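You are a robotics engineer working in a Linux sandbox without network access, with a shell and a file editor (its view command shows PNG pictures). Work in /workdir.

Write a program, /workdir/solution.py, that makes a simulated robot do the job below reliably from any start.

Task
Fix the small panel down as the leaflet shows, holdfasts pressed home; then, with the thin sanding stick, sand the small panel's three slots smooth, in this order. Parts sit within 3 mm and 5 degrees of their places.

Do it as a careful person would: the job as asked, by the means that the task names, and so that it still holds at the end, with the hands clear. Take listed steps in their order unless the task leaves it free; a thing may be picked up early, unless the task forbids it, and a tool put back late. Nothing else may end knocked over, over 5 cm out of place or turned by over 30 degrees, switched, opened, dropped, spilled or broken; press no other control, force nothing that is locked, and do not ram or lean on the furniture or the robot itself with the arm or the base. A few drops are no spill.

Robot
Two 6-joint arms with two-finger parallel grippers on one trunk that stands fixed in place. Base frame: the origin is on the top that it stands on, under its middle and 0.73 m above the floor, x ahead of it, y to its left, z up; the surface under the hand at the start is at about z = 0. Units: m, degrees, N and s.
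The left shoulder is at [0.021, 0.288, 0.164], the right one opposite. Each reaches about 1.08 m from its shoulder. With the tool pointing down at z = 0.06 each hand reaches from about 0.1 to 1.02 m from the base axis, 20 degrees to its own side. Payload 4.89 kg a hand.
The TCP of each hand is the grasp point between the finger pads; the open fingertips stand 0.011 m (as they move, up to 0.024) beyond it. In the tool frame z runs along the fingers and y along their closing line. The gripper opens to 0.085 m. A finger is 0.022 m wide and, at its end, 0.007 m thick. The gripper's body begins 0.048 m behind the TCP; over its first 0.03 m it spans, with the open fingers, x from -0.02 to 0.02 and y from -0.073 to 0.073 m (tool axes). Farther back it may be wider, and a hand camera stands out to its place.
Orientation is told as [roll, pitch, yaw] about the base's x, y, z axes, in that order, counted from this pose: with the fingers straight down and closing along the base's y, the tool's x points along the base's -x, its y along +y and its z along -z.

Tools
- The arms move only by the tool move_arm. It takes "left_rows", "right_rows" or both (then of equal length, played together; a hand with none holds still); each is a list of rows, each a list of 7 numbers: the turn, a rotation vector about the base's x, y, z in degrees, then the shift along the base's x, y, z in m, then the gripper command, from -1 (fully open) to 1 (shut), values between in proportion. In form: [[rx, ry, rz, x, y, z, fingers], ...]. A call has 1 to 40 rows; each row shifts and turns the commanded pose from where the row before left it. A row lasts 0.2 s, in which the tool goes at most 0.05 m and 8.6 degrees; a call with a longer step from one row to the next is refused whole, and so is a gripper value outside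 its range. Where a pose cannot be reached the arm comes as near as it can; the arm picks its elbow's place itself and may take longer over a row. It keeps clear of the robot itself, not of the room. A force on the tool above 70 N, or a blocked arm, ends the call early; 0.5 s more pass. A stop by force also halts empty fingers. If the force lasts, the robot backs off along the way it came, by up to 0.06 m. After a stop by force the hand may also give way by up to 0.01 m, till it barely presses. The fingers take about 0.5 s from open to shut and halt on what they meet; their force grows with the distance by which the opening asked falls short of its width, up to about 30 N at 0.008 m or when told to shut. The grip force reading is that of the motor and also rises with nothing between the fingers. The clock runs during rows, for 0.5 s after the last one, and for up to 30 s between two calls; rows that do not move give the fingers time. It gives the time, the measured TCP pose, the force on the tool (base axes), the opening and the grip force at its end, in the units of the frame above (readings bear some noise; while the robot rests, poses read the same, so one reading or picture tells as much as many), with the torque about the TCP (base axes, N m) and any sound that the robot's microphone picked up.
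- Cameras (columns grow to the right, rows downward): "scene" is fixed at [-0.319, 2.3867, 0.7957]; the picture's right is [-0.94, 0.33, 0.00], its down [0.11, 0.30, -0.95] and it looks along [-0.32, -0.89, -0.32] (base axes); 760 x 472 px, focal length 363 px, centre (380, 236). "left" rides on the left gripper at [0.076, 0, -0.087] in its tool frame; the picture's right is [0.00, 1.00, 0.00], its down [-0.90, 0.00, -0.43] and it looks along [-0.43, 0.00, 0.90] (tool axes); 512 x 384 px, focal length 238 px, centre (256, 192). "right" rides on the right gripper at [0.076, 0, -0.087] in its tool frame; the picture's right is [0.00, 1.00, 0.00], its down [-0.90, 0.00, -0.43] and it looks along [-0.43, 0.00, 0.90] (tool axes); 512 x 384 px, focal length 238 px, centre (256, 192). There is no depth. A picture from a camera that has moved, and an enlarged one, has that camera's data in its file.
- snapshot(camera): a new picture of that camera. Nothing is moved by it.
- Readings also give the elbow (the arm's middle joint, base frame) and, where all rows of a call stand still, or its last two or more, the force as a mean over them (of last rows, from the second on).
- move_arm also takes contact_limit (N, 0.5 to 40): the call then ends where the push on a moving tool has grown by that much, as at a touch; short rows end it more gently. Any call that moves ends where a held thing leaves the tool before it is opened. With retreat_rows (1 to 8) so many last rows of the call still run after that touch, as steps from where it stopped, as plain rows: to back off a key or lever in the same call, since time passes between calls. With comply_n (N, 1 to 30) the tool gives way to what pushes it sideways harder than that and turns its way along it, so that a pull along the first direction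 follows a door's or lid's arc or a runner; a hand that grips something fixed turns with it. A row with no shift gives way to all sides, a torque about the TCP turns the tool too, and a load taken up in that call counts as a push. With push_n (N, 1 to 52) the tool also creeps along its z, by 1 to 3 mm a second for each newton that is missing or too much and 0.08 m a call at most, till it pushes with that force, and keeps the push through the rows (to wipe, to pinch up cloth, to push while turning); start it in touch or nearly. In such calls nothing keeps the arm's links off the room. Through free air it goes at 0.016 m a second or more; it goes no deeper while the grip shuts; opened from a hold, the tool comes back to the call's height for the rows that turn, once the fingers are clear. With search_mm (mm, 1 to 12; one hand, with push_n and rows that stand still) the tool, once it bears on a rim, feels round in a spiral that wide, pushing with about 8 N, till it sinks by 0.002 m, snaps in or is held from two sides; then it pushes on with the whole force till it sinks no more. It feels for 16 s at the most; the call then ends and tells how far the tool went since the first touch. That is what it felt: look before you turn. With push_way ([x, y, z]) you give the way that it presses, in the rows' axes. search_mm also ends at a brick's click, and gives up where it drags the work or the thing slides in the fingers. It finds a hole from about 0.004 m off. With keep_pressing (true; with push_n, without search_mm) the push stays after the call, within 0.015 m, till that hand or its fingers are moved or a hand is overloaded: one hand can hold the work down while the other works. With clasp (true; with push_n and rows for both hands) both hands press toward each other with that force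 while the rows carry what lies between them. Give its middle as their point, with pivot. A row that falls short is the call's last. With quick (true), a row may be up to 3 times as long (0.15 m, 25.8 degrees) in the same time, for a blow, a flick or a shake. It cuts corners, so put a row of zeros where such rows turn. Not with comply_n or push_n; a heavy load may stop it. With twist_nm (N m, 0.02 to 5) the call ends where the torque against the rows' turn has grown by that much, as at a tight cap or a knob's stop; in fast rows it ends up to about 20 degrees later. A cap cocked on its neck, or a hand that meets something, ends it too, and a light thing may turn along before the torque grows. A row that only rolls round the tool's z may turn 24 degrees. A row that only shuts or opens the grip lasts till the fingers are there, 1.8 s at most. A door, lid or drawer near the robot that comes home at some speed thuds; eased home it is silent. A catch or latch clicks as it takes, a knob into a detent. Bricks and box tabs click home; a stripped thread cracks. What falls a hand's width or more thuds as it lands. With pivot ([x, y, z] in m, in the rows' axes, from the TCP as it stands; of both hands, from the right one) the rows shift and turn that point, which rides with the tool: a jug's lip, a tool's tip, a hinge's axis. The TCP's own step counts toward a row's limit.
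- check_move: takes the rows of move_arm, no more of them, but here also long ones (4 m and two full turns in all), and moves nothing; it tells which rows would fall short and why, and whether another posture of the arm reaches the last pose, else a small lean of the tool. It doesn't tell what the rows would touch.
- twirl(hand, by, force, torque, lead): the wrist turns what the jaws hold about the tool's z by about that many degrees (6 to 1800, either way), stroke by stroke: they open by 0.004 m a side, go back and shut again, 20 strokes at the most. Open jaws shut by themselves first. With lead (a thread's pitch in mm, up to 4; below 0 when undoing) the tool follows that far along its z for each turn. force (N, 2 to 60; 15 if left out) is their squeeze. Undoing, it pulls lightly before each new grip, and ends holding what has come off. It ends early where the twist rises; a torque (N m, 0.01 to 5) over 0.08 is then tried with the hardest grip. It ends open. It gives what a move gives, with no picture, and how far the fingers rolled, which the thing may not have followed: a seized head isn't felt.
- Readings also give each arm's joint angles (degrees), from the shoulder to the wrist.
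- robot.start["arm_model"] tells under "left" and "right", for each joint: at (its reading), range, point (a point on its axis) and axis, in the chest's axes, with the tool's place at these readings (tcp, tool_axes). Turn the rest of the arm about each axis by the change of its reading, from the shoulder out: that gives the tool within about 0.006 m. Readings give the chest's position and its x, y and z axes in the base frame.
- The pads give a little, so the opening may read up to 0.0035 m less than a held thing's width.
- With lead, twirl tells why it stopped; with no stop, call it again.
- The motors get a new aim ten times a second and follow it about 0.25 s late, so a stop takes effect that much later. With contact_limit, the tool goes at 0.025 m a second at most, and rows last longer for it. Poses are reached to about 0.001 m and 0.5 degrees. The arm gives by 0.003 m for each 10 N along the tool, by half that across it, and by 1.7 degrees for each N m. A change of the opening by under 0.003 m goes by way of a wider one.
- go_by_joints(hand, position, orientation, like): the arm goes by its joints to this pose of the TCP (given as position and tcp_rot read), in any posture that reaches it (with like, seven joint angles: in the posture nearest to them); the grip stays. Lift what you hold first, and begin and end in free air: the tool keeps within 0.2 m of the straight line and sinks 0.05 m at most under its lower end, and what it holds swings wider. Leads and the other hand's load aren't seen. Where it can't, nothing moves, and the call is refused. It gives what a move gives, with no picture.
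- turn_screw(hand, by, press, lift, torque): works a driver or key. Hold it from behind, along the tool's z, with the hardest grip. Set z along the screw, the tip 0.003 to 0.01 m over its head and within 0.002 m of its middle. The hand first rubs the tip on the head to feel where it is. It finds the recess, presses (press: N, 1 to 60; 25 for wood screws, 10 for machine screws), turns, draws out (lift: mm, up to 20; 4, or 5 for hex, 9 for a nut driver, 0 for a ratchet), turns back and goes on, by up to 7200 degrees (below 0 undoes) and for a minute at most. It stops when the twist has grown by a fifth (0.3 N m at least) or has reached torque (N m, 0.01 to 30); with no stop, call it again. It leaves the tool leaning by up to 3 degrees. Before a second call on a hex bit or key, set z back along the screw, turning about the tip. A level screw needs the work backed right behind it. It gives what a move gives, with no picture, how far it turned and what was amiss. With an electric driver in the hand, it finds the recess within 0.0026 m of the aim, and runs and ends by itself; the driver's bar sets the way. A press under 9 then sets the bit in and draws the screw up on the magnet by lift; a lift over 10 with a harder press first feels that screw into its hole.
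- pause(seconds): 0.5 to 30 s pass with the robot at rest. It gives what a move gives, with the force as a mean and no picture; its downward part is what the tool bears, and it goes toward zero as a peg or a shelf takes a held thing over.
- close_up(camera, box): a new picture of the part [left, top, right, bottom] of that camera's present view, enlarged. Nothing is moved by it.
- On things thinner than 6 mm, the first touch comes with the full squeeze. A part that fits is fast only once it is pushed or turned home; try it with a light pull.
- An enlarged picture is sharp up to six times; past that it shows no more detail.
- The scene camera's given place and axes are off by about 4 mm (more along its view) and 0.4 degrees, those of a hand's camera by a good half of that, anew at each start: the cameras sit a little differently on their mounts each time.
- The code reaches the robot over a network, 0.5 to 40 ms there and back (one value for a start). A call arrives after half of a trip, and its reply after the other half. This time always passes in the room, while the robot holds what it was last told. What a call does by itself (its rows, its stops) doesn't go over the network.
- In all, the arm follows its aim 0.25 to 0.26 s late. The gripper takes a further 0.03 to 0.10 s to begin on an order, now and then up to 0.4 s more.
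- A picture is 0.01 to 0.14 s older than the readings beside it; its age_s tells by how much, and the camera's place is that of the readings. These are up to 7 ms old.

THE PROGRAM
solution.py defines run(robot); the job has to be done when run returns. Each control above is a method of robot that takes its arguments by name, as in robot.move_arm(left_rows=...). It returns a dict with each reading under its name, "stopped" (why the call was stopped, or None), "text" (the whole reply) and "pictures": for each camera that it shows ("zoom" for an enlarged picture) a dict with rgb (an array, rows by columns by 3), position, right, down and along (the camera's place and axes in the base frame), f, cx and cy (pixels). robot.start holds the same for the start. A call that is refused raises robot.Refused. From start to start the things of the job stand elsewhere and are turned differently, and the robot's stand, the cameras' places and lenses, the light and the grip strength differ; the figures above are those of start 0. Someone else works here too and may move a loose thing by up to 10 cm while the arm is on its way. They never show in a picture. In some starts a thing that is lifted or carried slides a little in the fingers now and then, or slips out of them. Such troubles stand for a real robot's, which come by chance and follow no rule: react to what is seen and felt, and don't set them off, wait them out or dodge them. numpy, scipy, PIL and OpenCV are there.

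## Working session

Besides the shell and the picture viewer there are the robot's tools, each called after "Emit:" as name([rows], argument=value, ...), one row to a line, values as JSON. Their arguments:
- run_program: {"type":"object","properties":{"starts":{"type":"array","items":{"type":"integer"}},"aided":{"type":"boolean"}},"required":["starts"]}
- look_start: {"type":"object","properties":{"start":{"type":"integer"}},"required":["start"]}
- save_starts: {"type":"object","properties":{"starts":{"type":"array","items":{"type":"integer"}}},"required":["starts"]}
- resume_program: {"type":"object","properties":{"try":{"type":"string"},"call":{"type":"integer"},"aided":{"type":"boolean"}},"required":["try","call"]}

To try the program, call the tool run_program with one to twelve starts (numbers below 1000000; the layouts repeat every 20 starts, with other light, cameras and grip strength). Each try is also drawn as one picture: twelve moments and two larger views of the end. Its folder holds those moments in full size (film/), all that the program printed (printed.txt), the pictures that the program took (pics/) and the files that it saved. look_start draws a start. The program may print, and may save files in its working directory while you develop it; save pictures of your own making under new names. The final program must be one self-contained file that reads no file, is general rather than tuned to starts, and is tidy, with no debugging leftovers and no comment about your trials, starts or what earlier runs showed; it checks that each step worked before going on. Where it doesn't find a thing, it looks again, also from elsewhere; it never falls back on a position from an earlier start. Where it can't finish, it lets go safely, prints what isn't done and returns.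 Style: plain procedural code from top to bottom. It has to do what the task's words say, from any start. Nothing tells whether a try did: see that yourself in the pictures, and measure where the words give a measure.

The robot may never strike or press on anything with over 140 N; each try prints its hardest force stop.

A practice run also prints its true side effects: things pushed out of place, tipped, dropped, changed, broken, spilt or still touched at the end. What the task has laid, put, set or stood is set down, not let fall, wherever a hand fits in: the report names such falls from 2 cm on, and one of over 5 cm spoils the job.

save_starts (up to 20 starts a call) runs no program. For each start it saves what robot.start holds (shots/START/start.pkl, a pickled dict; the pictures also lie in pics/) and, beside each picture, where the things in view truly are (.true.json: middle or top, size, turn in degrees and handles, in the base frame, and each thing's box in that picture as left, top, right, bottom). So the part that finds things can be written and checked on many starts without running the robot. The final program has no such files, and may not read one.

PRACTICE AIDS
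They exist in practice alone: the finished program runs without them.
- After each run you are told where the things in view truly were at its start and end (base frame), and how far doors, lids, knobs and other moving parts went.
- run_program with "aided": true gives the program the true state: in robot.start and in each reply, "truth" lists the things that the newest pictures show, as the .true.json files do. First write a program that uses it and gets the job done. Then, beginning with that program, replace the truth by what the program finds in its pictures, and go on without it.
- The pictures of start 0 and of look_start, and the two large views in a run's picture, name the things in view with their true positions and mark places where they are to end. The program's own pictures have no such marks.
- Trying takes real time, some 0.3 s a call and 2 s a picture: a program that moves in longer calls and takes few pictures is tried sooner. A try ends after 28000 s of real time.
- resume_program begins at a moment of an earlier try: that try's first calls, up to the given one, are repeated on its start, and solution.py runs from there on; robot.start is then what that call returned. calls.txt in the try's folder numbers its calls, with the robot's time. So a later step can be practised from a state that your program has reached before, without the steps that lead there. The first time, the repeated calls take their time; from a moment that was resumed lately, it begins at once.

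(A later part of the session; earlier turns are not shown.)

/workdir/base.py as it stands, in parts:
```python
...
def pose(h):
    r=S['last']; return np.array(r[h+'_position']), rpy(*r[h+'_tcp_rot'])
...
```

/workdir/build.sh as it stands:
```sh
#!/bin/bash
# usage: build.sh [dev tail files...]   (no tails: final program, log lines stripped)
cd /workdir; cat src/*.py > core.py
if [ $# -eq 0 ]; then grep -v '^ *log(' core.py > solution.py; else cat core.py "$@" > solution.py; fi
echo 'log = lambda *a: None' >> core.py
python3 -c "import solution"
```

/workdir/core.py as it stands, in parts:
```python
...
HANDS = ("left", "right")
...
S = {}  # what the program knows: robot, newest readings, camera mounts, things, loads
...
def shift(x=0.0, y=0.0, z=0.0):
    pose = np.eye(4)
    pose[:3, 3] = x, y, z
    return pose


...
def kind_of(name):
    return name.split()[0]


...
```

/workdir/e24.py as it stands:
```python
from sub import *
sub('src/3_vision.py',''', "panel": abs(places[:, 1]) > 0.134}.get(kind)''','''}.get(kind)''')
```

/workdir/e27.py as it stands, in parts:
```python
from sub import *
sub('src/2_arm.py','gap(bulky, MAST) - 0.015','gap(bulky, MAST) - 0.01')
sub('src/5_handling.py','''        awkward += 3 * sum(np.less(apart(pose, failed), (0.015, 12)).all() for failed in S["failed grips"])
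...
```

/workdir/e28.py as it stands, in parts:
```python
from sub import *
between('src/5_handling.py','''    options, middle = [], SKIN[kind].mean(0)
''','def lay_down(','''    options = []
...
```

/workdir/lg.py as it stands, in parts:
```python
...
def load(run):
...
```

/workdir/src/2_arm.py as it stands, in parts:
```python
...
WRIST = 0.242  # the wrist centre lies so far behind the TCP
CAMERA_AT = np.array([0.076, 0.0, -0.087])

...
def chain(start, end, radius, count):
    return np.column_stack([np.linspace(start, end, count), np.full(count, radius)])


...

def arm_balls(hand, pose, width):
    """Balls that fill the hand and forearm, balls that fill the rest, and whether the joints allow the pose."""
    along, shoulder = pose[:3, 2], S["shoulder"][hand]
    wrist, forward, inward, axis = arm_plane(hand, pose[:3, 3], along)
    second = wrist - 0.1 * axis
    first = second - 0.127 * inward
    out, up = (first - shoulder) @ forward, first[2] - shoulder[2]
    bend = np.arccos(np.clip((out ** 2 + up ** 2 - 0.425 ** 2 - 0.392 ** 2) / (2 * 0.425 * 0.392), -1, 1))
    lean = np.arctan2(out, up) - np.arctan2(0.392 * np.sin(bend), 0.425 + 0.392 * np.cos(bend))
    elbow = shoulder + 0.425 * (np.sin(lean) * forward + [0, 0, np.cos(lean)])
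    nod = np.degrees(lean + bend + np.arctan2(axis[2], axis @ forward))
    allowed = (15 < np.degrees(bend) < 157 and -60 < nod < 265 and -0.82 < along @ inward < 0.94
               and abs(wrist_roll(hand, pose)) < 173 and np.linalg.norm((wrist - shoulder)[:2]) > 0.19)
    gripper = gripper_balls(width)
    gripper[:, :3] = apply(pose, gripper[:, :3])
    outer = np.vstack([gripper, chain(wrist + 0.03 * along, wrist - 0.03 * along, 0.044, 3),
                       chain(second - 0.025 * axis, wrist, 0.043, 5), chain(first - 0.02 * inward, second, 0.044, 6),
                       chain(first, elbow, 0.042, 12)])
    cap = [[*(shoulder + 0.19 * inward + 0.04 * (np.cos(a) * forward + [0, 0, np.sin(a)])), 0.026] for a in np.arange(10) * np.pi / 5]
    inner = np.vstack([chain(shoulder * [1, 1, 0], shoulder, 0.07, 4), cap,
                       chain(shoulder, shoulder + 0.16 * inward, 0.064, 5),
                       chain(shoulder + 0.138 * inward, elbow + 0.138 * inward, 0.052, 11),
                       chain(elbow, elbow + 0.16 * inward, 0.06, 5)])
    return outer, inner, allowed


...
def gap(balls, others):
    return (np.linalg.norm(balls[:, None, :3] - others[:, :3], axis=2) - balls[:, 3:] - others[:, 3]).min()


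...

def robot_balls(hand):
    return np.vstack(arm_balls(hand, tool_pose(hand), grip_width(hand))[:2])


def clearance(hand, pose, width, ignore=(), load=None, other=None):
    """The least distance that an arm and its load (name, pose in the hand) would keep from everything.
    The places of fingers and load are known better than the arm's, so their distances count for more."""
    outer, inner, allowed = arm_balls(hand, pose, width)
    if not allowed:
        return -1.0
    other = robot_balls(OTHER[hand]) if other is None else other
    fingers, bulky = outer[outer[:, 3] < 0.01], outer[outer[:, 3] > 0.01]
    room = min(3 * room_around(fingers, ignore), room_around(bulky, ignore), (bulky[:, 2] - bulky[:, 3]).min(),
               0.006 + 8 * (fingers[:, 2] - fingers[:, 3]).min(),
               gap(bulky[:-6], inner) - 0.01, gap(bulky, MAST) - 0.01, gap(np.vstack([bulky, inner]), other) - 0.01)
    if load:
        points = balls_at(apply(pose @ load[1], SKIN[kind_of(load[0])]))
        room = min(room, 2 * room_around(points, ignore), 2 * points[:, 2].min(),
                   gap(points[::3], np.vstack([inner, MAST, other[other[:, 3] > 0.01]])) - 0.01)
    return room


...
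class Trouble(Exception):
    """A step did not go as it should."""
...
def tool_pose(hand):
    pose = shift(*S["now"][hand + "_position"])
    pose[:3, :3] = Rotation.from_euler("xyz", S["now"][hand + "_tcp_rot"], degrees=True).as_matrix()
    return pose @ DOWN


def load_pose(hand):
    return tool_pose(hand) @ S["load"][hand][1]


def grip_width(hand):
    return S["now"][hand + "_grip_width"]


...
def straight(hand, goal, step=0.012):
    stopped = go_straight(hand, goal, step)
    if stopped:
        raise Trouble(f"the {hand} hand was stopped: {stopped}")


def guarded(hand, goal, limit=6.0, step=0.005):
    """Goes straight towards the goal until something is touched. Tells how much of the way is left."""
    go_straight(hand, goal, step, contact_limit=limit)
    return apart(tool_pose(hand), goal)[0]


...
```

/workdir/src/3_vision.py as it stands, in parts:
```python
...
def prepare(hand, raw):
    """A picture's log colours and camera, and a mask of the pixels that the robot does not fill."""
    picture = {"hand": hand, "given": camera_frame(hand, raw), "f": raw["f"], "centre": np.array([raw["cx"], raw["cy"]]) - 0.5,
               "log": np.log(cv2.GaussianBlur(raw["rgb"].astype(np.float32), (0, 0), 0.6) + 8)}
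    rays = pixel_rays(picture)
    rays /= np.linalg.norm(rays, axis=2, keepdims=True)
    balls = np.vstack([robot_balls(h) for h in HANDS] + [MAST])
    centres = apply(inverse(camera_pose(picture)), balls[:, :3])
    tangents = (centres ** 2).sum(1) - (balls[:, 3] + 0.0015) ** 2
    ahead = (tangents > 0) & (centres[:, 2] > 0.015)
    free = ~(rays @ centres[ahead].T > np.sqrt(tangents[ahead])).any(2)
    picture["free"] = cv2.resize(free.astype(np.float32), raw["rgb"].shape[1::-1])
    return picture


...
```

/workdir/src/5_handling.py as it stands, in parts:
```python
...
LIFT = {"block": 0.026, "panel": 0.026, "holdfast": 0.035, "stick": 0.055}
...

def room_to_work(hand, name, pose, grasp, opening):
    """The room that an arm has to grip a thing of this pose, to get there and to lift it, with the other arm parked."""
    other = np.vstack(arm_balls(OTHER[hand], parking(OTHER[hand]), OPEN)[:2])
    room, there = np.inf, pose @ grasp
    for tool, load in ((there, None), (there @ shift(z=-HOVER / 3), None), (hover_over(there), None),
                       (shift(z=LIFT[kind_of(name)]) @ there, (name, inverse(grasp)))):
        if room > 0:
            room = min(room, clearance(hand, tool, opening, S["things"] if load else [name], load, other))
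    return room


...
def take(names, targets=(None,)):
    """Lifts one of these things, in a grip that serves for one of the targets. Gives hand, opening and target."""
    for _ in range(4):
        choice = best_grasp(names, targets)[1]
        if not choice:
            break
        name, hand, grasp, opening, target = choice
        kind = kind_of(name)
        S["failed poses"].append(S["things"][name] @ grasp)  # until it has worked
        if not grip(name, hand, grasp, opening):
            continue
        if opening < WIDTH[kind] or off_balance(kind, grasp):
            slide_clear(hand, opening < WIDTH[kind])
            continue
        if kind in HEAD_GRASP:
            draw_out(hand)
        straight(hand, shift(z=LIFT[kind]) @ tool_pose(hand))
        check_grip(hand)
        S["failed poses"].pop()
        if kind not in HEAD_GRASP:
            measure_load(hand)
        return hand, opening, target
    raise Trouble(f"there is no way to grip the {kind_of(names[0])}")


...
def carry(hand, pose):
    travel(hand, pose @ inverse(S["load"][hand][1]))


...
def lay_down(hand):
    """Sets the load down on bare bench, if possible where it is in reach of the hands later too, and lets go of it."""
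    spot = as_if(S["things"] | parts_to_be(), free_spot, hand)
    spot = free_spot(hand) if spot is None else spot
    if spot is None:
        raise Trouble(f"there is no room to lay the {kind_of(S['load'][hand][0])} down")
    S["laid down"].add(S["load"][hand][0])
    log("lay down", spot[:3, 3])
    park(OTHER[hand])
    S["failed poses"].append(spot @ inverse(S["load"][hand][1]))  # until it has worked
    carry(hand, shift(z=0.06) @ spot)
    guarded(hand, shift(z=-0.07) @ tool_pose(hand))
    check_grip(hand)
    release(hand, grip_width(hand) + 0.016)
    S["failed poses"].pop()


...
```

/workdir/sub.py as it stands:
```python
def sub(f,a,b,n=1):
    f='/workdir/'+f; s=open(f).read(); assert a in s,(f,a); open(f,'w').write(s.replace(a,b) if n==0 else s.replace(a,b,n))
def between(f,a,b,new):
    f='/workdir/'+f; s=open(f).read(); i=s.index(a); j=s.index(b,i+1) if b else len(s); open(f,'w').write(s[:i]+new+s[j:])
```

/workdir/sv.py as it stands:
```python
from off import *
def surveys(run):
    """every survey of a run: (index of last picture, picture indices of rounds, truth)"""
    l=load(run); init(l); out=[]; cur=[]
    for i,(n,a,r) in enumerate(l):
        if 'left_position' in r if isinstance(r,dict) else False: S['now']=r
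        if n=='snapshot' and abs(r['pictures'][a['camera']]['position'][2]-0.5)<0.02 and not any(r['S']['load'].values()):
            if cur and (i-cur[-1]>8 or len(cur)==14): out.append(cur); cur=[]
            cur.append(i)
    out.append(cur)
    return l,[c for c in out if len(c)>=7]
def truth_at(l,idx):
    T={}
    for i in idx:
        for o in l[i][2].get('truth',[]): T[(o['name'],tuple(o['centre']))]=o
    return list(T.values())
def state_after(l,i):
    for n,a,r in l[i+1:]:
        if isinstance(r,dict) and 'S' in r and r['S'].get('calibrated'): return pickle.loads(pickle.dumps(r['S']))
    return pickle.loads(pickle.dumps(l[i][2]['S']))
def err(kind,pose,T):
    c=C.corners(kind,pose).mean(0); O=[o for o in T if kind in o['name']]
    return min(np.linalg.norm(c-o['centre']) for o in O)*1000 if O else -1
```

```bash
cd /workdir && cat > e29.py <<'E'
from sub import *
A='src/2_arm.py'; H='src/5_handling.py'; V='src/3_vision.py'
sub(A,'''def arm_balls(hand, pose, width):
    """Balls that fill the hand and forearm, balls that fill the rest, and whether the joints allow the pose."""''',
'''def arm_balls(hand, pose, width, padding=PADDING):
    """Balls that fill the hand and forearm, balls that fill the rest, and whether the joints allow the pose."""''')
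sub(A,'''CAMERA_AT =''','''PADDING = 0.02  # upper arm and forearm need this much more room than they seem to fill
CAMERA_AT =''')
sub(A,'chain(first, elbow, 0.042, 12)])','chain(first, elbow, 0.042 + padding, 12)])')
sub(A,'''cap,
                       chain(shoulder, shoulder + 0.16 * inward, 0.064, 5),
                       chain(shoulder + 0.138 * inward, elbow + 0.138 * inward, 0.052, 11),''','''cap,
                       chain(shoulder, shoulder + 0.16 * inward, 0.064, 5), [[*shoulder + 0.138 * inward, 0.061 + padding]],
                       chain(shoulder + 0.138 * inward, elbow + 0.138 * inward, 0.052 + padding, 11),''')
sub(A,'''def robot_balls(hand):
    return np.vstack(arm_balls(hand, tool_pose(hand), grip_width(hand))[:2])''','''def robot_balls(hand, padding=PADDING):
    return np.vstack(arm_balls(hand, tool_pose(hand), grip_width(hand), padding)[:2])''')
sub(V,'[robot_balls(h) for h in HANDS]','[robot_balls(h, 0.0) for h in HANDS]')
sub(A,'''    for _ in range(4):
        straight(hand, goal, 0.02)
''','''    for _ in range(4):
        if "leant on" in S["now"]["text"]:
            raise Trouble(f"the {hand} arm has touched something")
        straight(hand, goal, 0.02)
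''')
sub(H,'''def room_to_work(''','''def lifted(name, pose):
    """The first lift of a thing. It is slight for a block on the bare bench, which may lie under the robot's shoulder."""
    return shift(z=0.008 if kind_of(name) == "block" and pose[2, 3] < 0.005 else LIFT[kind_of(name)])


def room_to_work(''')
sub(H,'(shift(z=LIFT[kind_of(name)]) @ there, (name','(lifted(name, pose) @ there, (name')
sub(H,'straight(hand, shift(z=LIFT[kind]) @ tool_pose(hand))','straight(hand, lifted(name, load_pose(hand)) @ tool_pose(hand))')
sub(H,'''    carry(hand, shift(z=0.06) @ spot)
    guarded(hand, shift(z=-0.07) @ tool_pose(hand))''','''    height = LIFT[kind_of(S["load"][hand][0])] + 0.008
    carry(hand, shift(z=height) @ spot)
    guarded(hand, shift(z=-height - 0.01) @ tool_pose(hand))''')
E
python3 e29.py; ./build.sh dev/keep.py dev/rec.py; (python3 fake.py 0 1 2 3 4 5 6 7 8 9 > v/fk_c.txt 2>&1 & python3 fake.py 10 11 13 14 15 16 17 18 19 > v/fk_d.txt 2>&1; wait); cat v/fk_c.txt v/fk_d.txt
```

```text
0 |part r0/14 |part r0/15 |part l14/15 |hold r0/19 M8 P19 |hold l0/1 r15/-6 M8 m15 P19 |sand r0/19 |insp OK 33s
1 |part r0/14 |part r0/15 |part l15/15 |hold l1/18 M10 P19 |hold r29/11 M10 P19 |sand r0/19 |insp OK 19s
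2 |part r0/15 |part r29/9 |part l15/15 |hold r30/11 M10 P19 |hold r30/-9 r9/-12 M8 P19 |sand r0/19 |insp OK 49s
3 |part r0/15 |part r57/8 LAY DOWN m15 |part r0/15 |part l15/15 |hold r0/19 M8 P19 |hold r9/15 M8 P19 |sand r0/18 |insp OK 16s
4 |move r0/18 LAY DOWN |part r15/10 |part r29/11 |part l14/14 |hold r1/19 M8 P19 |hold r0/9 r0/8 M8 P19 |sand r0/18 |insp OK 22s
5 |part r0/15 |part r58/2 LAY DOWN |part r0/13 |part l0/19 |hold l0/1 M10 P19 |hold r1/1 r0/1 M8 P19 |sand r0/19 |insp OK 61s
6 |part r14/13 |part r15/8 |part l0/19 |hold r0/17 M8 P19 |hold r14/14 M8 P19 |sand r0/19 |insp OK 15s
7 |move r0/15 LAY DOWN |part l0/15 |part r14/13 |part l0/19 |hold r0/18 M8 P19 |hold r0/18 M8 P19 |sand r0/18 |insp OK 16s
8 |move r3/9 LAY DOWN |part l0/15 |part r30/-2 |part l14/7 m5 |hold r0/19 r0/17 M8 P19 |hold r28/-14 l0/12 M10 P19 |sand r0/18 |insp OK 74s
9 |part r14/13 |part r14/13 |part l15/15 |hold r0/18 M8 P19 |hold r0/6 M8 P19 |sand r0/19 |insp OK 19s
10 |part r0/15 |part r15/13 |part l0/19 |hold r0/18 M8 P19 |hold r0/18 M8 P19 |sand r0/19 |insp OK 19s
11 |part r0/15 |part r14/13 |move r28/-4 LAY DOWN |part l0/18 |hold r0/19 M10 P19 |hold r12/11 M8 P19 |sand r0/19 |insp OK 33s
13 |part r0/12 |part r14/13 |part l0/18 |hold r0/18 M8 P19 |hold r0/16 M8 P19 |sand r0/19 |insp OK 15s
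14 |part r15/10 |part r0/15 |part l0/13 |hold r15/10 r0/10 M8 P19 |hold l1/-5 l0/-5 M13 P19 |sand r0/19 |insp OK 50s
15 |part r0/15 |part r57/-6 m15 |move l15/14 LAY DOWN |part l0/19 |hold r0/19 M8 P19 |hold r0/19 M8 P19 |sand r0/18 |insp OK 18s
16 |part r0/15 |part r15/9 m15 |part l0/19 |hold r0/19 M8 P19 |hold l0/18 M8 P19 |sand r0/19 w75 |insp w75 OK 17s
17 |part r0/15 |part r15/13 |part l0/19 |hold l0/18 M13 P19 |hold r0/18 M8 P19 |sand r0/19 |insp OK 14s
18 |part r0/15 |part r14/13 |part l0/19 |hold r0/19 l0/17 M8 P19 |hold r14/-4 M8 P19 |sand r0/18 |insp OK 32s
19 |part r0/15 |part r57/4 |part l0/18 |hold r0/18 M8 P19 |hold l0/13 M8 P19 |sand r0/19 |insp OK 16s
```

```bash
cd /workdir && sed -i 's/return shift(z=0.008 if kind_of(name) == "block"/return shift(z=0.01 if kind_of(name) == "block"/' src/5_handling.py && ./build.sh dev/keep.py dev/rec.py; (python3 fake.py 3 4 6 9 15 16 19 > v/fk_c.txt 2>&1 & python3 fake.py 8 -v > v/fk_d.txt 2>&1; wait); cat v/fk_c.txt; grep -v "^way\|^   " v/fk_d.txt | cut -c1-170 | sed -n 1,60p; python3 -c "
import pickle,numpy as np
np.set_printoptions(precision=3,suppress=True)
for s in (8,3,15,16):
  print(s,{n:(p[:3,3],round(np.degrees(np.arctan2(p[1,0],p[0,0])))) for n,p in pickle.load(open(f'v/things{s}.pkl','rb'))[0].items()})"
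```

```text
3 |part r0/19 |part r57/10 LAY DOWN m15 |part r0/19 |part l15/15 |hold r0/19 M8 P19 |hold r9/15 M8 P19 |sand r0/18 |insp OK 17s
4 |move r0/18 LAY DOWN |part r14/12 |part r15/16 |part l14/14 |hold r1/19 M8 P19 |hold r0/9 r0/8 M8 P19 |sand r0/18 |insp OK 19s
6 |part r14/17 |part r15/11 |part l0/19 |hold r0/17 M8 P19 |hold r14/14 M8 P19 |sand r0/19 |insp OK 10s
9 |part r14/17 |part r14/17 |part l15/15 |hold r0/18 M8 P19 |hold r0/6 M8 P19 |sand r0/19 |insp OK 10s
15 |part r0/19 |part NONE TROUBLE there is no way to grip the block in set_part move_aside take 5s
16 |part r0/17 |part r44/9 |part l0/19 |hold r0/19 M8 P19 |hold l0/18 M8 P19 |sand r0/19 w75 |insp w75 OK 13s
19 |part r0/19 |part r57/4 |part l0/18 |hold r0/18 M8 P19 |hold l0/13 M8 P19 |sand r0/19 |insp OK 14s
travel left [0.398  0.48   0.4001] margin 0.03 rows 11 top 0.40009695139143586 ends 0.08185227000999963 0.08185227000999955
travel right [ 0.398  -0.48    0.4001] margin 0.03 rows 5 top 0.40009695139143586 ends 0.08185227000999958 0.08185227000999958
grasp ('holdfast', 'right', array([-0.1638,  0.4413, -0.8823]), array([ 0.0017,  0.0237, -0.0002]), 0.034) -0.014
grasp ('holdfast', 'right', array([-0.1638,  0.4413, -0.8823]), array([ 0.0017,  0.0237, -0.0002]), 0.034) -0.014
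grasp ('holdfast 2', 'right', array([-0.206 ,  0.0166, -0.9784]), array([-0.0044, -0.0231,  0.0657]), 0.034) -0.0015
grasp ('holdfast 2', 'right', array([ 0.0534, -0.0043, -0.9986]), array([-0.004 , -0.0211,  0.072 ]), 0.034) 0.0089
STEP ('move_aside', (['holdfast 2'],))
grasp ('holdfast 2', 'right', array([ 0.0534, -0.0043, -0.9986]), array([-0.004 , -0.0211,  0.072 ]), 0.034) 0.0089
travel right [ 0.3931 -0.0465  0.1657] margin 0.03 rows 15 top 0.38447040265671756 ends 0.08185227000999963 0.08185227000999955
travel right [ 0.3883 -0.1064  0.1157] margin 0.03 rows 3 top 0.149032053703995 ends 0.08185227000999958 0.06867130177736844
check holdfast 2 0.9 (array([3.9814, 2.7594, 0.1005]), array([ 0.0001, -0.    , -0.0017]))
before closing 0.9
lay down [ 0.36 -0.16  0.01]
travel right [ 0.2995 -0.1991  0.0721] margin 0.03 rows 7 top 0.07205444259941139 ends 0.01518736499376086 0.03654058139309654
grasp ('holdfast', 'right', array([-0.1638,  0.4413, -0.8823]), array([ 0.0017,  0.0237, -0.0002]), 0.034) -0.014
grasp ('holdfast', 'right', array([-0.1638,  0.4413, -0.8823]), array([ 0.0017,  0.0237, -0.0002]), 0.034) -0.014
grasp ('holdfast 2', 'right', array([-0., -0., -1.]), array([ 0.    , -0.0215,  0.072 ]), 0.034) 0.019
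STEP ('set_part', ('block',))
grasp ('block 2', 'left', array([-0., -0., -1.]), array([0.   , 0.   , 0.047]), 0.074) 0.0186
grasp ('block 2', 'left', array([-0., -0., -1.]), array([0.   , 0.   , 0.047]), 0.074) 0.0186
travel right [ 0.398  -0.48    0.4001] margin 0.03 rows 12 top 0.40009695139143586 ends 0.04590936542205156 0.08185227000999958
travel left [ 0.1893 -0.0857  0.137 ] margin 0.03 rows 19 top 0.38624977876275796 ends 0.0818522700099996 0.0439709480058837
check block 2 0.9 (array([0., 0., 0.]), array([0., 0., 0.]))
before closing 0.9
in hand block 2 0.9 (array([0., 0., 0.]), array([0., 0., 0.]))
travel left [0.316  0.2072 0.117 ] margin 0.03 rows 14 top 0.13 ends 0.007259114234668851 0.04870664778283245
in hand block 2 0.9 (array([0., 0., 0.]), array([0., 0., 0.]))
pushed (array([ 0.,  0., -0.]), array([0., 0., 0.]))
check block 2 0.9 (array([0., 0., 0.]), array([0., 0., 0.]))
grasp ('holdfast', 'right', array([-0.1638,  0.4413, -0.8823]), array([ 0.0017,  0.0237, -0.0002]), 0.034) -0.014
grasp ('holdfast', 'right', array([-0.1638,  0.4413, -0.8823]), array([ 0.0017,  0.0237, -0.0002]), 0.034) -0.014
grasp ('holdfast 2', 'right', array([-0., -0., -1.]), array([ 0.    , -0.0215,  0.072 ]), 0.034) 0.019
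STEP ('set_part', ('block',))
grasp ('block', 'right', array([ 0.3377, -0.3687, -0.866 ]), array([0.04 , 0.   , 0.047]), 0.074) -0.0017
grasp ('block', 'right', array([ 0.3377, -0.3687, -0.866 ]), array([0.04 , 0.   , 0.047]), 0.074) -0.0017
travel left [0.398  0.48   0.4001] margin 0.03 rows 11 top 0.40009695139143586 ends 0.0594822278391352 0.08185227000999955
travel right [ 0.1088 -0.2123  0.1249] margin 0.03 rows 29 top 0.39101715271916704 ends 0.08185227000999963 0.014463469147958785
check block 0.9 (array([0., 0., 0.]), array([0., 0., 0.]))
before closing 0.9
in hand block 0.9 (array([0., 0., 0.]), array([0., 0., 0.]))
travel right [ 0.2758 -0.0108  0.117 ] margin 0.03 rows 13 top 0.16 ends 0.01538692376510912 0.04569525197165023
in hand block 0.9 (array([0., 0., 0.]), array([0., 0., 0.]))
pushed (array([ 0., -0.,  0.]), array([0., 0., 0.]))
check block 0.9 (array([0., 0., 0.]), array([0., 0., 0.]))
grasp ('holdfast', 'right', array([-0.1638,  0.4413, -0.8823]), array([ 0.0017,  0.0237, -0.0002]), 0.034) -0.014
grasp ('holdfast', 'right', array([-0.1638,  0.4413, -0.8823]), array([ 0.0017,  0.0237, -0.0002]), 0.034) -0.014
grasp ('holdfast 2', 'right', array([-0., -0., -1.]), array([ 0.    , -0.0215,  0.072 ]), 0.034) 0.019
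STEP ('set_part', ('panel',))
grasp ('panel', 'left', array([-0.0341, -0.2565, -0.9659]), array([ 0.0057, -0.033 ,  0.0272]), 0.054) 0.0066
grasp ('panel', 'left', array([-0.0341, -0.2565, -0.9659]), array([ 0.0057, -0.033 ,  0.0272]), 0.054) 0.0066
travel right [ 0.398  -0.48    0.4001] margin 0.03 rows 31 top 0.40009695139143586 ends 0.008329259168938475 0.08185227000999958
travel left [0.3301 0.4121 0.1141] margin 0.03 rows 12 top 0.3762649544687084 ends 0.08185227000999958 0.03961384070276607
check panel 0.9 (array([0., 0., 0.]), array([0., 0., 0.]))
before closing 0.9
in hand panel 0.9 (array([0., 0., 0.]), array([0., 0., 0.]))
travel left [0.3216 0.0652 0.1472] margin 0.005 rows 19 top 0.1471818244390487 ends 0.011798787302750408 0.061999999007580464
in hand panel 0.9 (array([0., 0., 0.]), array([0., 0., 0.]))
pushed (array([ 0.,  0., -0.]), array([ 0., -0.,  0.]))
check panel 0.9 (array([0., 0., 0.]), array([0., 0., 0.]))
STEP ('set_holdfast', ())
8 {'board': (array([0.336, 0.098, 0.025]), 0), 'leaflet': (array([ 0.646, -0.727,  0.   ]), 0), 'leaflet 2': (array([0.615, 0.238, 0.   ]), 3), 'stand': (array([ 0.465, -0.236, -0.   ]), -115), 'stick': (array([ 0.508, -0.177,  0.009]), -21), 'panel': (array([0.294, 0.388, 0.   ]), 82), 'block': (array([ 0.166, -0.275,  0.   ]), 132), 'block 2': (array([ 0.189, -0.086,  0.   ]), -55), 'holdfast': (array([ 0.579, -0.217,  0.011]), -160), 'holdfast 2': (array([ 0.466, -0.113,  0.008]), 85)}
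3 {'board': (array([0.335, 0.097, 0.025]), 0), 'leaflet': (array([0.654, 0.164, 0.   ]), 5), 'leaflet 2': (array([ 0.645, -0.727,  0.   ]), 0), 'stand': (array([ 0.487, -0.176, -0.   ]), -99), 'stick': (array([ 0.511, -0.107,  0.008]), -106), 'panel': (array([0.295, 0.463, 0.   ]), 52), 'block': (array([ 0.117, -0.263,  0.   ]), 14), 'block 2': (array([ 0.221, -0.11 ,  0.   ]), -174), 'holdfast': (array([ 0.593, -0.418,  0.007]), -92), 'holdfast 2': (array([ 0.251, -0.302, -0.003]), 139)}
15 {'board': (array([0.334, 0.098, 0.025]), 0), 'leaflet': (array([0.663, 0.14 , 0.   ]), -4), 'leaflet 2': (array([ 0.644, -0.728,  0.   ]), 0), 'stand': (array([ 0.497, -0.197, -0.   ]), -99), 'stick': (array([ 0.522, -0.128,  0.009]), -9), 'panel': (array([0.344, 0.465, 0.   ]), 66), 'block': (array([ 0.122, -0.278,  0.   ]), 179), 'block 2': (array([ 0.292, -0.15 ,  0.   ]), -150), 'holdfast': (array([0.505, 0.033, 0.033]), -107), 'holdfast 2': (array([ 0.507, -0.449,  0.008]), -113)}
16 {'board': (array([0.285, 0.047, 0.025]), 0), 'leaflet': (array([0.622, 0.075, 0.   ]), -2), 'stand': (array([ 0.394, -0.245, -0.   ]), -88), 'stick': (array([ 0.403, -0.172,  0.008]), 2), 'panel': (array([0.333, 0.408, 0.   ]), 15), 'block': (array([ 0.278, -0.342,  0.   ]), -72), 'block 2': (array([ 0.205, -0.19 ,  0.   ]), -172), 'holdfast': (array([ 0.453, -0.368,  0.008]), 91), 'holdfast 2': (array([0.412, 0.056, 0.009]), 53)}
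```

```bash
cd /workdir && cat > e30.py <<'E'
from sub import *
A='src/2_arm.py'
sub(A,' [[*shoulder + 0.138 * inward, 0.061 + padding]],','')
sub(A,'gap(bulky[:-6], inner)','gap(bulky[:-12], inner)')
E
python3 e30.py; ./build.sh dev/keep.py dev/rec.py; (python3 fake.py 0 1 2 3 4 5 6 7 8 9 > v/fk_c.txt 2>&1 & python3 fake.py 10 11 13 14 15 16 17 18 19 > v/fk_d.txt 2>&1; wait); cat v/fk_c.txt v/fk_d.txt
```

```text
0 |part r0/18 |part r0/19 |part l14/15 |hold r0/19 M8 P19 |hold l0/1 r15/-6 M8 m15 P19 |sand r0/19 |insp OK 27s
1 |part r0/14 |part r0/19 |part l15/15 |hold l1/18 M10 P19 |hold r29/11 M10 P19 |sand r0/19 |insp OK 17s
2 |part r0/19 |part r29/13 |part l15/15 |hold r30/11 M10 P19 |hold r30/-9 r9/-12 M8 P19 |sand r0/19 |insp OK 43s
3 |part r0/19 |part r29/-2 |part l15/15 |hold r0/19 M8 P19 |hold r9/15 M8 P19 |sand r0/18 |insp OK 10s
4 |move r0/18 LAY DOWN |part r14/12 |part r15/16 |part l14/14 |hold r1/19 M8 P19 |hold r0/9 r0/8 M8 P19 |sand r0/18 |insp OK 16s
5 |part r0/19 |part r58/6 LAY DOWN |part r0/13 |part l0/19 |hold l0/1 M10 P19 |hold r1/1 r0/1 M8 P19 |sand r0/19 |insp OK 54s
6 |part r14/17 |part r15/11 |part l0/19 |hold r0/17 M8 P19 |hold r14/14 M8 P19 |sand r0/19 |insp OK 10s
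7 |move r0/15 LAY DOWN |part l0/19 |part r14/17 |part l0/19 |hold r0/18 M8 P19 |hold r0/18 M8 P19 |sand r0/18 |insp OK 11s
8 |move r3/9 LAY DOWN |part l0/19 |part r30/-2 |part l14/7 m5 |hold r0/19 r0/17 M8 P19 |hold r28/-14 l0/12 M10 P19 |sand r0/18 |insp OK 58s
9 |part r14/17 |part r14/17 |part l15/15 |hold r0/18 M8 P19 |hold r0/6 M8 P19 |sand r0/19 |insp OK 9s
10 |part r0/19 |part r15/15 |part l0/19 |hold r0/18 M8 P19 |hold r0/18 M8 P19 |sand r0/19 |insp OK 8s
11 |part r0/19 |part r14/17 |move r28/-4 LAY DOWN |part l0/18 |hold r0/19 M10 P19 |hold r12/11 M8 P19 |sand r0/19 |insp OK 26s
13 |part r0/12 |part r14/17 |part l0/18 |hold r0/18 M8 P19 |hold r0/16 M8 P19 |sand r0/19 |insp OK 15s
14 |part r15/10 |part r0/19 |part l0/13 |hold r15/10 r0/10 M8 P19 |hold l1/-5 l0/-5 M13 P19 |sand r0/19 |insp OK 47s
15 |part r0/19 |part r57/1 |move l15/14 LAY DOWN |part l0/19 |hold r0/19 M8 P19 |hold r0/19 M8 P19 |sand r0/18 |insp OK 13s
16 |part r0/17 |part r44/9 |part l0/19 |hold r0/19 M8 P19 |hold l0/18 M8 P19 |sand r0/19 w75 |insp w75 OK 12s
17 |part r0/19 |part r15/17 |part l0/19 |hold l0/18 M13 P19 |hold r0/18 M8 P19 |sand r0/19 |insp OK 9s
18 |part r0/19 |part r14/17 |part l0/19 |hold r0/19 l0/17 M8 P19 |hold r14/-4 M8 P19 |sand r0/18 |insp OK 22s
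19 |part r0/19 |part r44/8 |part l0/18 |hold r0/18 M8 P19 |hold l0/13 M8 P19 |sand r0/19 |insp OK 11s
```

```bash
cd /workdir && cat > e31.py <<'E'
from sub import *
A='src/2_arm.py'
sub(A,'''0.064, 5),
                       chain(shoulder + 0.138 * inward, elbow + 0.138 * inward, 0.052 + padding, 11),''','''0.064, 5), [[*shoulder + 0.138 * inward, 0.052 + padding]],
                       chain(shoulder + 0.138 * inward, elbow + 0.138 * inward, 0.052, 11),''')
sub(A,'# upper arm and forearm need','# shoulder and forearm need')
E
python3 e31.py; ./build.sh dev/keep.py dev/rec.py; (python3 fake.py 0 4 6 8 9 > v/fk_c.txt 2>&1 & python3 fake.py 11 13 14 15 16 19 > v/fk_d.txt 2>&1; wait); cat v/fk_c.txt v/fk_d.txt; cat th.py t22.py t23.py t36.py t37.py pv.py
```

```text
0 |part r0/18 |part r0/19 |part l14/15 |hold r0/19 M8 P19 |hold l0/1 r15/-6 M8 m15 P19 |sand r0/19 |insp OK 26s
4 |move r0/18 LAY DOWN |part r14/12 |part r15/16 |part l0/17 |hold r1/19 M8 P19 |hold r0/9 r0/8 M8 P19 |sand r0/18 |insp OK 19s
6 |part r14/17 |part r15/14 |part l0/19 |hold r0/17 M8 P19 |hold r14/14 M8 P19 |sand r0/19 |insp OK 12s
8 |move r3/9 LAY DOWN |part l0/19 |part r30/-2 |part l0/10 |hold r0/19 r0/17 M8 P19 |hold r28/-14 l0/12 M10 P19 |sand r0/18 |insp OK 69s
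9 |part r0/19 |part r14/17 |part l15/15 |hold r0/18 M8 P19 |hold r0/6 M8 P19 |sand r0/19 |insp OK 13s
11 |part r0/19 |part r0/19 |move r28/-4 LAY DOWN |part l0/18 |hold r0/19 M10 P19 |hold r12/11 M8 P19 |sand r0/19 |insp OK 28s
13 |part r0/14 |part r14/17 |part l0/18 |hold r0/19 M8 P19 |hold r0/18 M8 P19 |sand r0/19 |insp OK 11s
14 |part r15/10 |part r0/19 |part l0/13 |hold r15/10 r0/10 M8 P19 |hold l1/-5 l0/-5 M13 P19 |sand r0/19 |insp OK 54s
15 |part r0/19 |part r57/1 |move l15/14 LAY DOWN |part l0/19 |hold r0/19 M8 P19 |hold r0/19 M8 P19 |sand r0/18 |insp OK 13s
16 |part r0/17 |part r15/11 |part l0/19 |hold r0/19 M8 P19 |hold l0/18 M8 P19 |sand r0/19 |insp w75 OK 11s
19 |part r0/19 |part r44/8 |part l0/18 |hold r0/18 M8 P19 |hold l0/13 M8 P19 |sand r0/19 |insp OK 12s
# th.py run [max]: STEP/DROP/TROUBLE lines and survey results against the truth, in short
import sys,re
from sv import *
run='runs/'+sys.argv[1]; N=int(sys.argv[2]); A=int(sys.argv[3]) if len(sys.argv)>3 else 0
l=load(run); T={}; last=0; prev={}
for line in open(run+'/dev.txt'):
    m=re.match(r'\[(\d+)\] (things|STEP|DROP|TROUBLE|check|pushed)(.*)',line)
    if not m or int(m[1])<A: continue
    i=int(m[1])
    if i>N: break
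    if m[2]=='things':
        items=eval(m[3].replace('array','').replace('np.float64',''))
        new={n:'%s %d,%d,%d h%d t%d'%(n,*np.multiply(p,1000),h,t) for n,p,h,t in items}
        ch=[v for n,v in new.items() if n not in prev or np.linalg.norm(np.subtract([p for q,p,_,_ in items if q==n][0],prev[n]))>0.004]
        prev={n:p for n,p,_,_ in items}
        TT={(o['name'].split()[-1][:5],tuple(o['centre'])):o for o in truth_at(l,[j for j in range(max(i-26,0),i+1) if isinstance(l[j][2],dict) and 'truth' in l[j][2]])}
        if T: print(i,'SEEN',ch,'TRUE',[(k[0],np.rint(np.multiply(k[1],1000)).astype(int).tolist(),o['yaw'],o['tilt']) for k,o in TT.items() if k not in T and k[0] not in('leafl','bobbi')])
        T.update(TT)
    else: print(i,m[2],re.sub(r'\s+',' ',re.sub(r"array|[()']",'',m[3]))[:75])
# t22.py run:kind:k[,k..][:n] find one kind from scratch in a survey, others as known
import os; os.environ['OMP_NUM_THREADS']='1'
from sv import *
import sys
D=[]; C.log=lambda *a:D.append(a)
for a in sys.argv[1:]:
    run,kind,ks,*n=a.split(':'); l,sv=surveys('runs/'+run)
    for k in map(int,ks.split(',')):
        idx=sv[k]; S.update(pickle.loads(pickle.dumps(l[idx[0]][2]['S'])) if k else state_after(l,idx[-1])); P=list(prepared(l[:idx[-1]+1],set(idx[:int(n[0]) if n else 7])).values()); T=truth_at(l,idx)
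        S['load']={h:None for h in C.HANDS}; S['stick taken']=l[idx[0]][2]['S']['stick taken']
        for m in C.named(kind):
            if m not in S['fast']: del S['things'][m]
        D.clear(); t=time.time(); C.find(kind,P)
        print(run,k,idx[0],'true',[(o['tilt'],o['centre'][2]) for o in T if kind in o['name']],'found',[('%d'%err(kind,S['things'][m],T),round(np.degrees(np.arccos(S['things'][m][2,2]))),C.top_face(S['things'][m])) for m in C.named(kind) if m not in S['fast']],
              ' '.join('%d%s@%d'%(d[2]*100,'T'*int(d[3]),min(np.linalg.norm(d[4]-o['centre']) for o in T if kind in o['name'])*1000) for d in sorted(D,key=lambda d:-d[2])[:6]),'%.0fs'%(time.time()-t),flush=True)
from sv import *
import sys
for run in sys.argv[1:]:
    l,sv=surveys('runs/'+run)
    for k,idx in enumerate(sv[:30]):
        T=truth_at(l,idx)
        print(run,k,idx[0],len(idx),[(o['name'][-8:],np.round(np.array(o['centre'])*1000).astype(int).tolist(),o['tilt']) for o in T if any(w in o['name'] for w in ('holdf','stick'))])
import os; os.environ['OMP_NUM_THREADS']='1'
from sv import *
import sys
C.log=lambda *a:None
for run in sys.argv[1:]:
    l,sv=surveys('runs/'+run); idx=sv[0]
    S.update(state_after(l,idx[-1])); P=list(prepared(l[:idx[-1]+1],set(idx[:7])).values()); T=truth_at(l,idx)
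    S['load']={h:None for h in C.HANDS}; S['stick taken']=False
    print(run,[(o['centre'],o['yaw'],o['tilt']) for o in T if 'holdf' in o['name']],[(n,p[:3,3].round(3)) for n,p in S['things'].items() if 'holdf' in n])
    S['things']={n:p for n,p in S['things'].items() if C.kind_of(n) not in('holdfast','stick')}
    for g in C.search_space('holdfast',P,*C.STREAKS['holdfast'][0]):
        p,sh=C.refit('holdfast',g,P); print('  guess err %d -> %d share %.2f taken %d sup %d'%(err('holdfast',g,T),err('holdfast',p,T),sh,C.taken('holdfast',p,0.004),C.supported('holdfast',p,0.01)),C.corners('holdfast',p).mean(0))
import os; os.environ['OMP_NUM_THREADS']='1'
from sv import *
import sys, cv2
C.log=lambda *a:None
run=sys.argv[1]
l,sv=surveys('runs/'+run); idx=sv[0]
S.update(state_after(l,idx[-1])); P=list(prepared(l[:idx[-1]+1],set(idx[:7])).values()); T=truth_at(l,idx)
S['load']={h:None for h in C.HANDS}; S['stick taken']=False
print([(n,p[:3,3].round(3),round(C.heading(p))) for n,p in S['things'].items()])
print([(o['name'],o['centre']) for o in T])
S['things']={n:p for n,p in S['things'].items() if C.kind_of(n) not in('holdfast','stick')}
V=C.streak_volume('holdfast',P)
im=(np.clip(V[::-1,::-1,0],0,1)*255).astype(np.uint8); im2=(np.clip(V[::-1,::-1].max(2),0,1)*255).astype(np.uint8)
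ims=[np.clip(np.exp(p['log'])-8,0,255).astype(np.uint8)[...,::-1] for p in P]
top=cv2.cvtColor(np.hstack([im,im2]),cv2.COLOR_GRAY2BGR); top=cv2.resize(top,(1024,int(top.shape[0]*1024/top.shape[1])))
cv2.imwrite('v/a.png',np.vstack([top,np.hstack([ims[3],ims[6]])]))
# pv.py cols width run:survey:kind:k,k,.. crop of survey pictures round the true place of a thing
from sv import *
from mont import mont
import sys
ims=[]
for a in sys.argv[3:]:
    run,k,kind,ks=a.split(':'); l,sv=surveys('runs/'+run); idx=sv[int(k)]; S.update(state_after(l,idx[-1])); T=[o for o in truth_at(l,idx) if kind in o['name']]
    print(run,idx[0],[(o['centre'],o['yaw'],o['tilt']) for o in T])
    P=prepared(l[:idx[-1]+1],set(idx))
    for j in map(int,ks.split(',')):
        p=P[idx[j]]; u,v=C.project(p,T[-1]['centre']).astype(int); im=np.pad(p['rgb'],((300,300),(300,300),(0,0)))[v+300-66:v+300+66,u+300-88:u+300+88]
        ims.append(cv2.resize(im,None,fx=3,fy=3,interpolation=cv2.INTER_CUBIC))
mont(ims,'v/a.png',int(sys.argv[1]),int(sys.argv[2]))
```

```bash
cd /workdir && python3 t23.py 027_start51 027_start39 | cut -c1-230; python3 th.py 027_start51 700 | cut -c1-330 | tail -32; python3 th.py 027_start39 900 | cut -c1-330 | tail -30
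```

```text
027_start51 0 9 7 [('holdfast', [520, -128, 9], 90), ('holdfast', [371, -309, 13], 74), ('ng stick', [517, -330, 108], 90)]
027_start51 1 86 7 [('holdfast', [520, -128, 9], 90), ('holdfast', [374, -316, 13], 76), ('ng stick', [517, -330, 108], 90)]
027_start51 2 125 7 [('holdfast', [520, -128, 9], 90), ('holdfast', [374, -316, 13], 76), ('ng stick', [517, -330, 108], 90)]
027_start51 3 214 7 [('holdfast', [520, -128, 9], 90), ('holdfast', [379, -331, 9], 90), ('ng stick', [517, -330, 108], 90)]
027_start51 4 262 7 [('holdfast', [520, -128, 9], 90), ('holdfast', [380, -332, 9], 90), ('ng stick', [517, -330, 108], 90)]
027_start51 5 301 7 [('holdfast', [520, -128, 9], 90), ('holdfast', [380, -332, 9], 90), ('ng stick', [517, -330, 108], 90)]
027_start51 6 355 7 [('holdfast', [309, -500, 9], 90), ('holdfast', [380, -332, 9], 90), ('ng stick', [517, -330, 108], 90)]
027_start51 7 394 14 [('holdfast', [309, -500, 9], 90), ('holdfast', [380, -332, 9], 90), ('ng stick', [517, -330, 108], 90)]
027_start51 8 458 14 [('holdfast', [309, -500, 9], 90), ('holdfast', [380, -332, 9], 90), ('ng stick', [517, -330, 108], 90)]
027_start51 9 522 14 [('holdfast', [309, -500, 9], 90), ('holdfast', [380, -332, 9], 90), ('ng stick', [517, -330, 108], 90)]
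027_start51 10 586 14 [('holdfast', [309, -500, 9], 90), ('holdfast', [380, -332, 9], 90), ('ng stick', [517, -330, 108], 90)]
027_start51 11 650 14 [('holdfast', [309, -500, 9], 90), ('holdfast', [380, -332, 9], 90), ('ng stick', [517, -330, 108], 90)]
027_start51 12 714 14 [('holdfast', [309, -500, 9], 90), ('holdfast', [380, -332, 9], 90), ('ng stick', [517, -330, 108], 90)]
027_start51 13 778 7 [('holdfast', [309, -500, 9], 90), ('holdfast', [380, -332, 9], 90), ('ng stick', [517, -330, 108], 90)]
027_start39 0 9 7 [('holdfast', [521, 34, 9], 90), ('holdfast', [375, -450, 9], 90), ('ng stick', [555, -229, 108], 90)]
027_start39 1 83 7 [('holdfast', [521, 34, 9], 90), ('holdfast', [375, -450, 9], 90), ('ng stick', [555, -229, 108], 90)]
027_start39 2 136 7 [('holdfast', [521, 34, 9], 90), ('holdfast', [375, -450, 9], 90), ('ng stick', [555, -229, 108], 90)]
027_start39 3 187 7 [('holdfast', [521, 34, 9], 90), ('holdfast', [375, -450, 9], 90), ('ng stick', [555, -229, 108], 90)]
027_start39 4 308 7 [('holdfast', [521, 34, 9], 90), ('holdfast', [375, -450, 9], 90), ('ng stick', [555, -229, 108], 90)]
027_start39 5 401 7 [('holdfast', [521, 34, 9], 90), ('holdfast', [345, -286, 13], 62), ('ng stick', [555, -229, 108], 90)]
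027_start39 6 440 7 [('holdfast', [521, 34, 9], 90), ('holdfast', [345, -286, 13], 62), ('ng stick', [555, -229, 108], 90)]
027_start39 7 491 7 [('holdfast', [503, 303, 9], 90), ('holdfast', [345, -286, 13], 62), ('ng stick', [555, -229, 108], 90)]
027_start39 8 530 14 [('holdfast', [503, 303, 9], 90), ('holdfast', [345, -286, 13], 62), ('ng stick', [555, -229, 108], 90)]
027_start39 9 594 14 [('holdfast', [503, 303, 9], 90), ('holdfast', [345, -286, 13], 62), ('ng stick', [555, -229, 108], 90)]
027_start39 10 658 14 [('holdfast', [503, 303, 9], 90), ('holdfast', [345, -286, 13], 62), ('ng stick', [555, -229, 108], 90)]
027_start39 11 722 14 [('holdfast', [503, 303, 9], 90), ('holdfast', [345, -286, 13], 62), ('ng stick', [555, -229, 108], 90)]
027_start39 12 786 14 [('holdfast', [503, 303, 9], 90), ('holdfast', [345, -286, 13], 62), ('ng stick', [555, -229, 108], 90)]
027_start39 13 850 7 [('holdfast', [503, 303, 9], 90), ('holdfast', [345, -286, 13], 62), ('ng stick', [555, -229, 108], 90)]
49 STEP  set_part, block,
54 check  block 2 0.98 [-0.0003, -0.001 , 0.0486], [-0. , 0.0012, 0. ]
72 DROP  block 2 [ 0.3356 -0.2464 0.0807]
75 TROUBLE  the right hand did not get through: DROPPED
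145 SEEN ['block 2 324,-234,25 h-93 t0', 'holdfast 2 310,-332,3 h128 t75'] TRUE [('block', [313, -364, 32], -84.0, 0), ('block', [325, -234, 57], -4.0, 0), ('holdf', [374, -316, 13], 89.0, 76), ('slat', [348, 704, 10], -89.0, 0), ('slat', [200, 704, 10], -91.0, 0)]
145 STEP  set_part, block,
150 check  block 2 0.96 [ 0.001 , -0.0001, 0.0278], [-0.0006, 0.0003, 0. ]
177 pushed  [ 0.4991, -0.1534, 0.024 ], [ 0.0003, -0.0004, -0.0005]
182 check  block 2 0.98 [ 0.0003, 0.0014, -0.0351], [ 0.0002, -0.0006, 0. ]
182 STEP  set_part, block,
185 check  block 0.96 [-0. , -0.0012, -0.0076], [0.0003, 0.0007, 0. ]
200 DROP  block [ 0.3128 -0.2865 0.0596]
203 TROUBLE  the right hand did not get through: DROPPED
234 SEEN ['block 2 315,5,25 h0 t0', 'block 301,-314,10 h-165 t6', 'holdfast 2 560,-322,4 h93 t61'] TRUE [('block', [304, -320, 40], -72.0, 70), ('block', [315, 6, 57], 90.0, 0), ('holdf', [379, -331, 9], -71.0, 90)]
234 STEP  set_part, block,
237 check  block 0.66 [-8.6972, -7.7898, -1.4379], [ 0.0049, -0.0056, 0.0031]
251 TROUBLE  the fingers did not get hold of the block
329 check  holdfast 0.92 [-0. , 0.0004, 0.0846], [-0.0001, 0.0005, 0. ]
342 DROP  holdfast [ 0.2799 -0.4785 0.2014]
344 TROUBLE  the right hand did not get through: DROPPED
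414 TROUBLE  not found: holdfast
478 TROUBLE  not found: holdfast
542 TROUBLE  not found: holdfast
606 TROUBLE  not found: holdfast
670 TROUBLE  not found: holdfast
207 SEEN ['block 2 319,-287,0 h179 t0'] TRUE [('block', [319, -268, 41], -90.0, 27), ('block', [319, -287, 32], -90.0, 0)]
207 STEP  set_part, block,
210 check  block 2 0.98 [-0.0001, -0.0012, -0.0104], [-0.0002, 0.0003, 0. ]
234 pushed  [ 0.2373, -0.2765, -0.0563], [-0.0005, -0.0002, 0.0001]
239 check  block 2 0.98 [ 0.0003, 0.0011, -0.0029], [-0. , -0.0006, 0. ]
239 STEP  set_part, block,
242 check  block 0.96 [0.0003, 0.0003, 0.3743], [ 0.0007, 0.0004, -0. ]
268 pushed  [ 0.1043, -0.4264, 0.1467], [-0.0001, -0.0001, -0.001 ]
273 check  block 0.98 [-0.0002, 0.0004, 0.1903], [-0.0008, -0.0001, 0. ]
273 STEP  set_part, panel,
278 check  panel 0.87 [-0.0031, 0.0015, -0.0639], [-0.0005, -0.0008, 0. ]
296 DROP  panel [0.3433 0.2919 0.1096]
299 TROUBLE  the left hand did not get through: DROPPED
328 SEEN ['block 2 315,105,25 h0 t0', 'block 314,-112,25 h-179 t0', 'panel 344,291,2 h93 t1'] TRUE [('block', [315, 106, 57], 90.0, 0), ('block', [315, -112, 57], -90.0, 0), ('panel', [344, 292, 10], -177.0, 0)]
328 STEP  set_part, panel,
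333 check  panel 0.84 [-0.9477, -0.337 , -0.1087], [-0.0006, 0.0004, -0.0011]
360 pushed  [-0.2572, -0.1728, -0.1198], [ 0.0008, -0.0004, 0.001 ]
365 check  panel 0.84 [-0.0009, 0.0017, -0.2626], [-0.0004, -0.0006, 0. ]
365 STEP  set_holdfast, 
373 check  holdfast 0.9 [ 0.0004, 0.0004, -0.1501], [-0.0003, 0.0017, 0. ]
387 DROP  holdfast [ 0.3484 -0.3487 0.0793]
390 TROUBLE  the right hand did not get through: DROPPED
466 check  holdfast 2 0.94 [-0.0021, 0.0004, -0.0336], [-0.001 , -0.0007, 0. ]
482 TROUBLE  not found: holdfast
550 TROUBLE  not found: holdfast
614 TROUBLE  not found: holdfast
678 TROUBLE  not found: holdfast
742 TROUBLE  not found: holdfast
806 TROUBLE  not found: holdfast
870 TROUBLE  not found: holdfast
```

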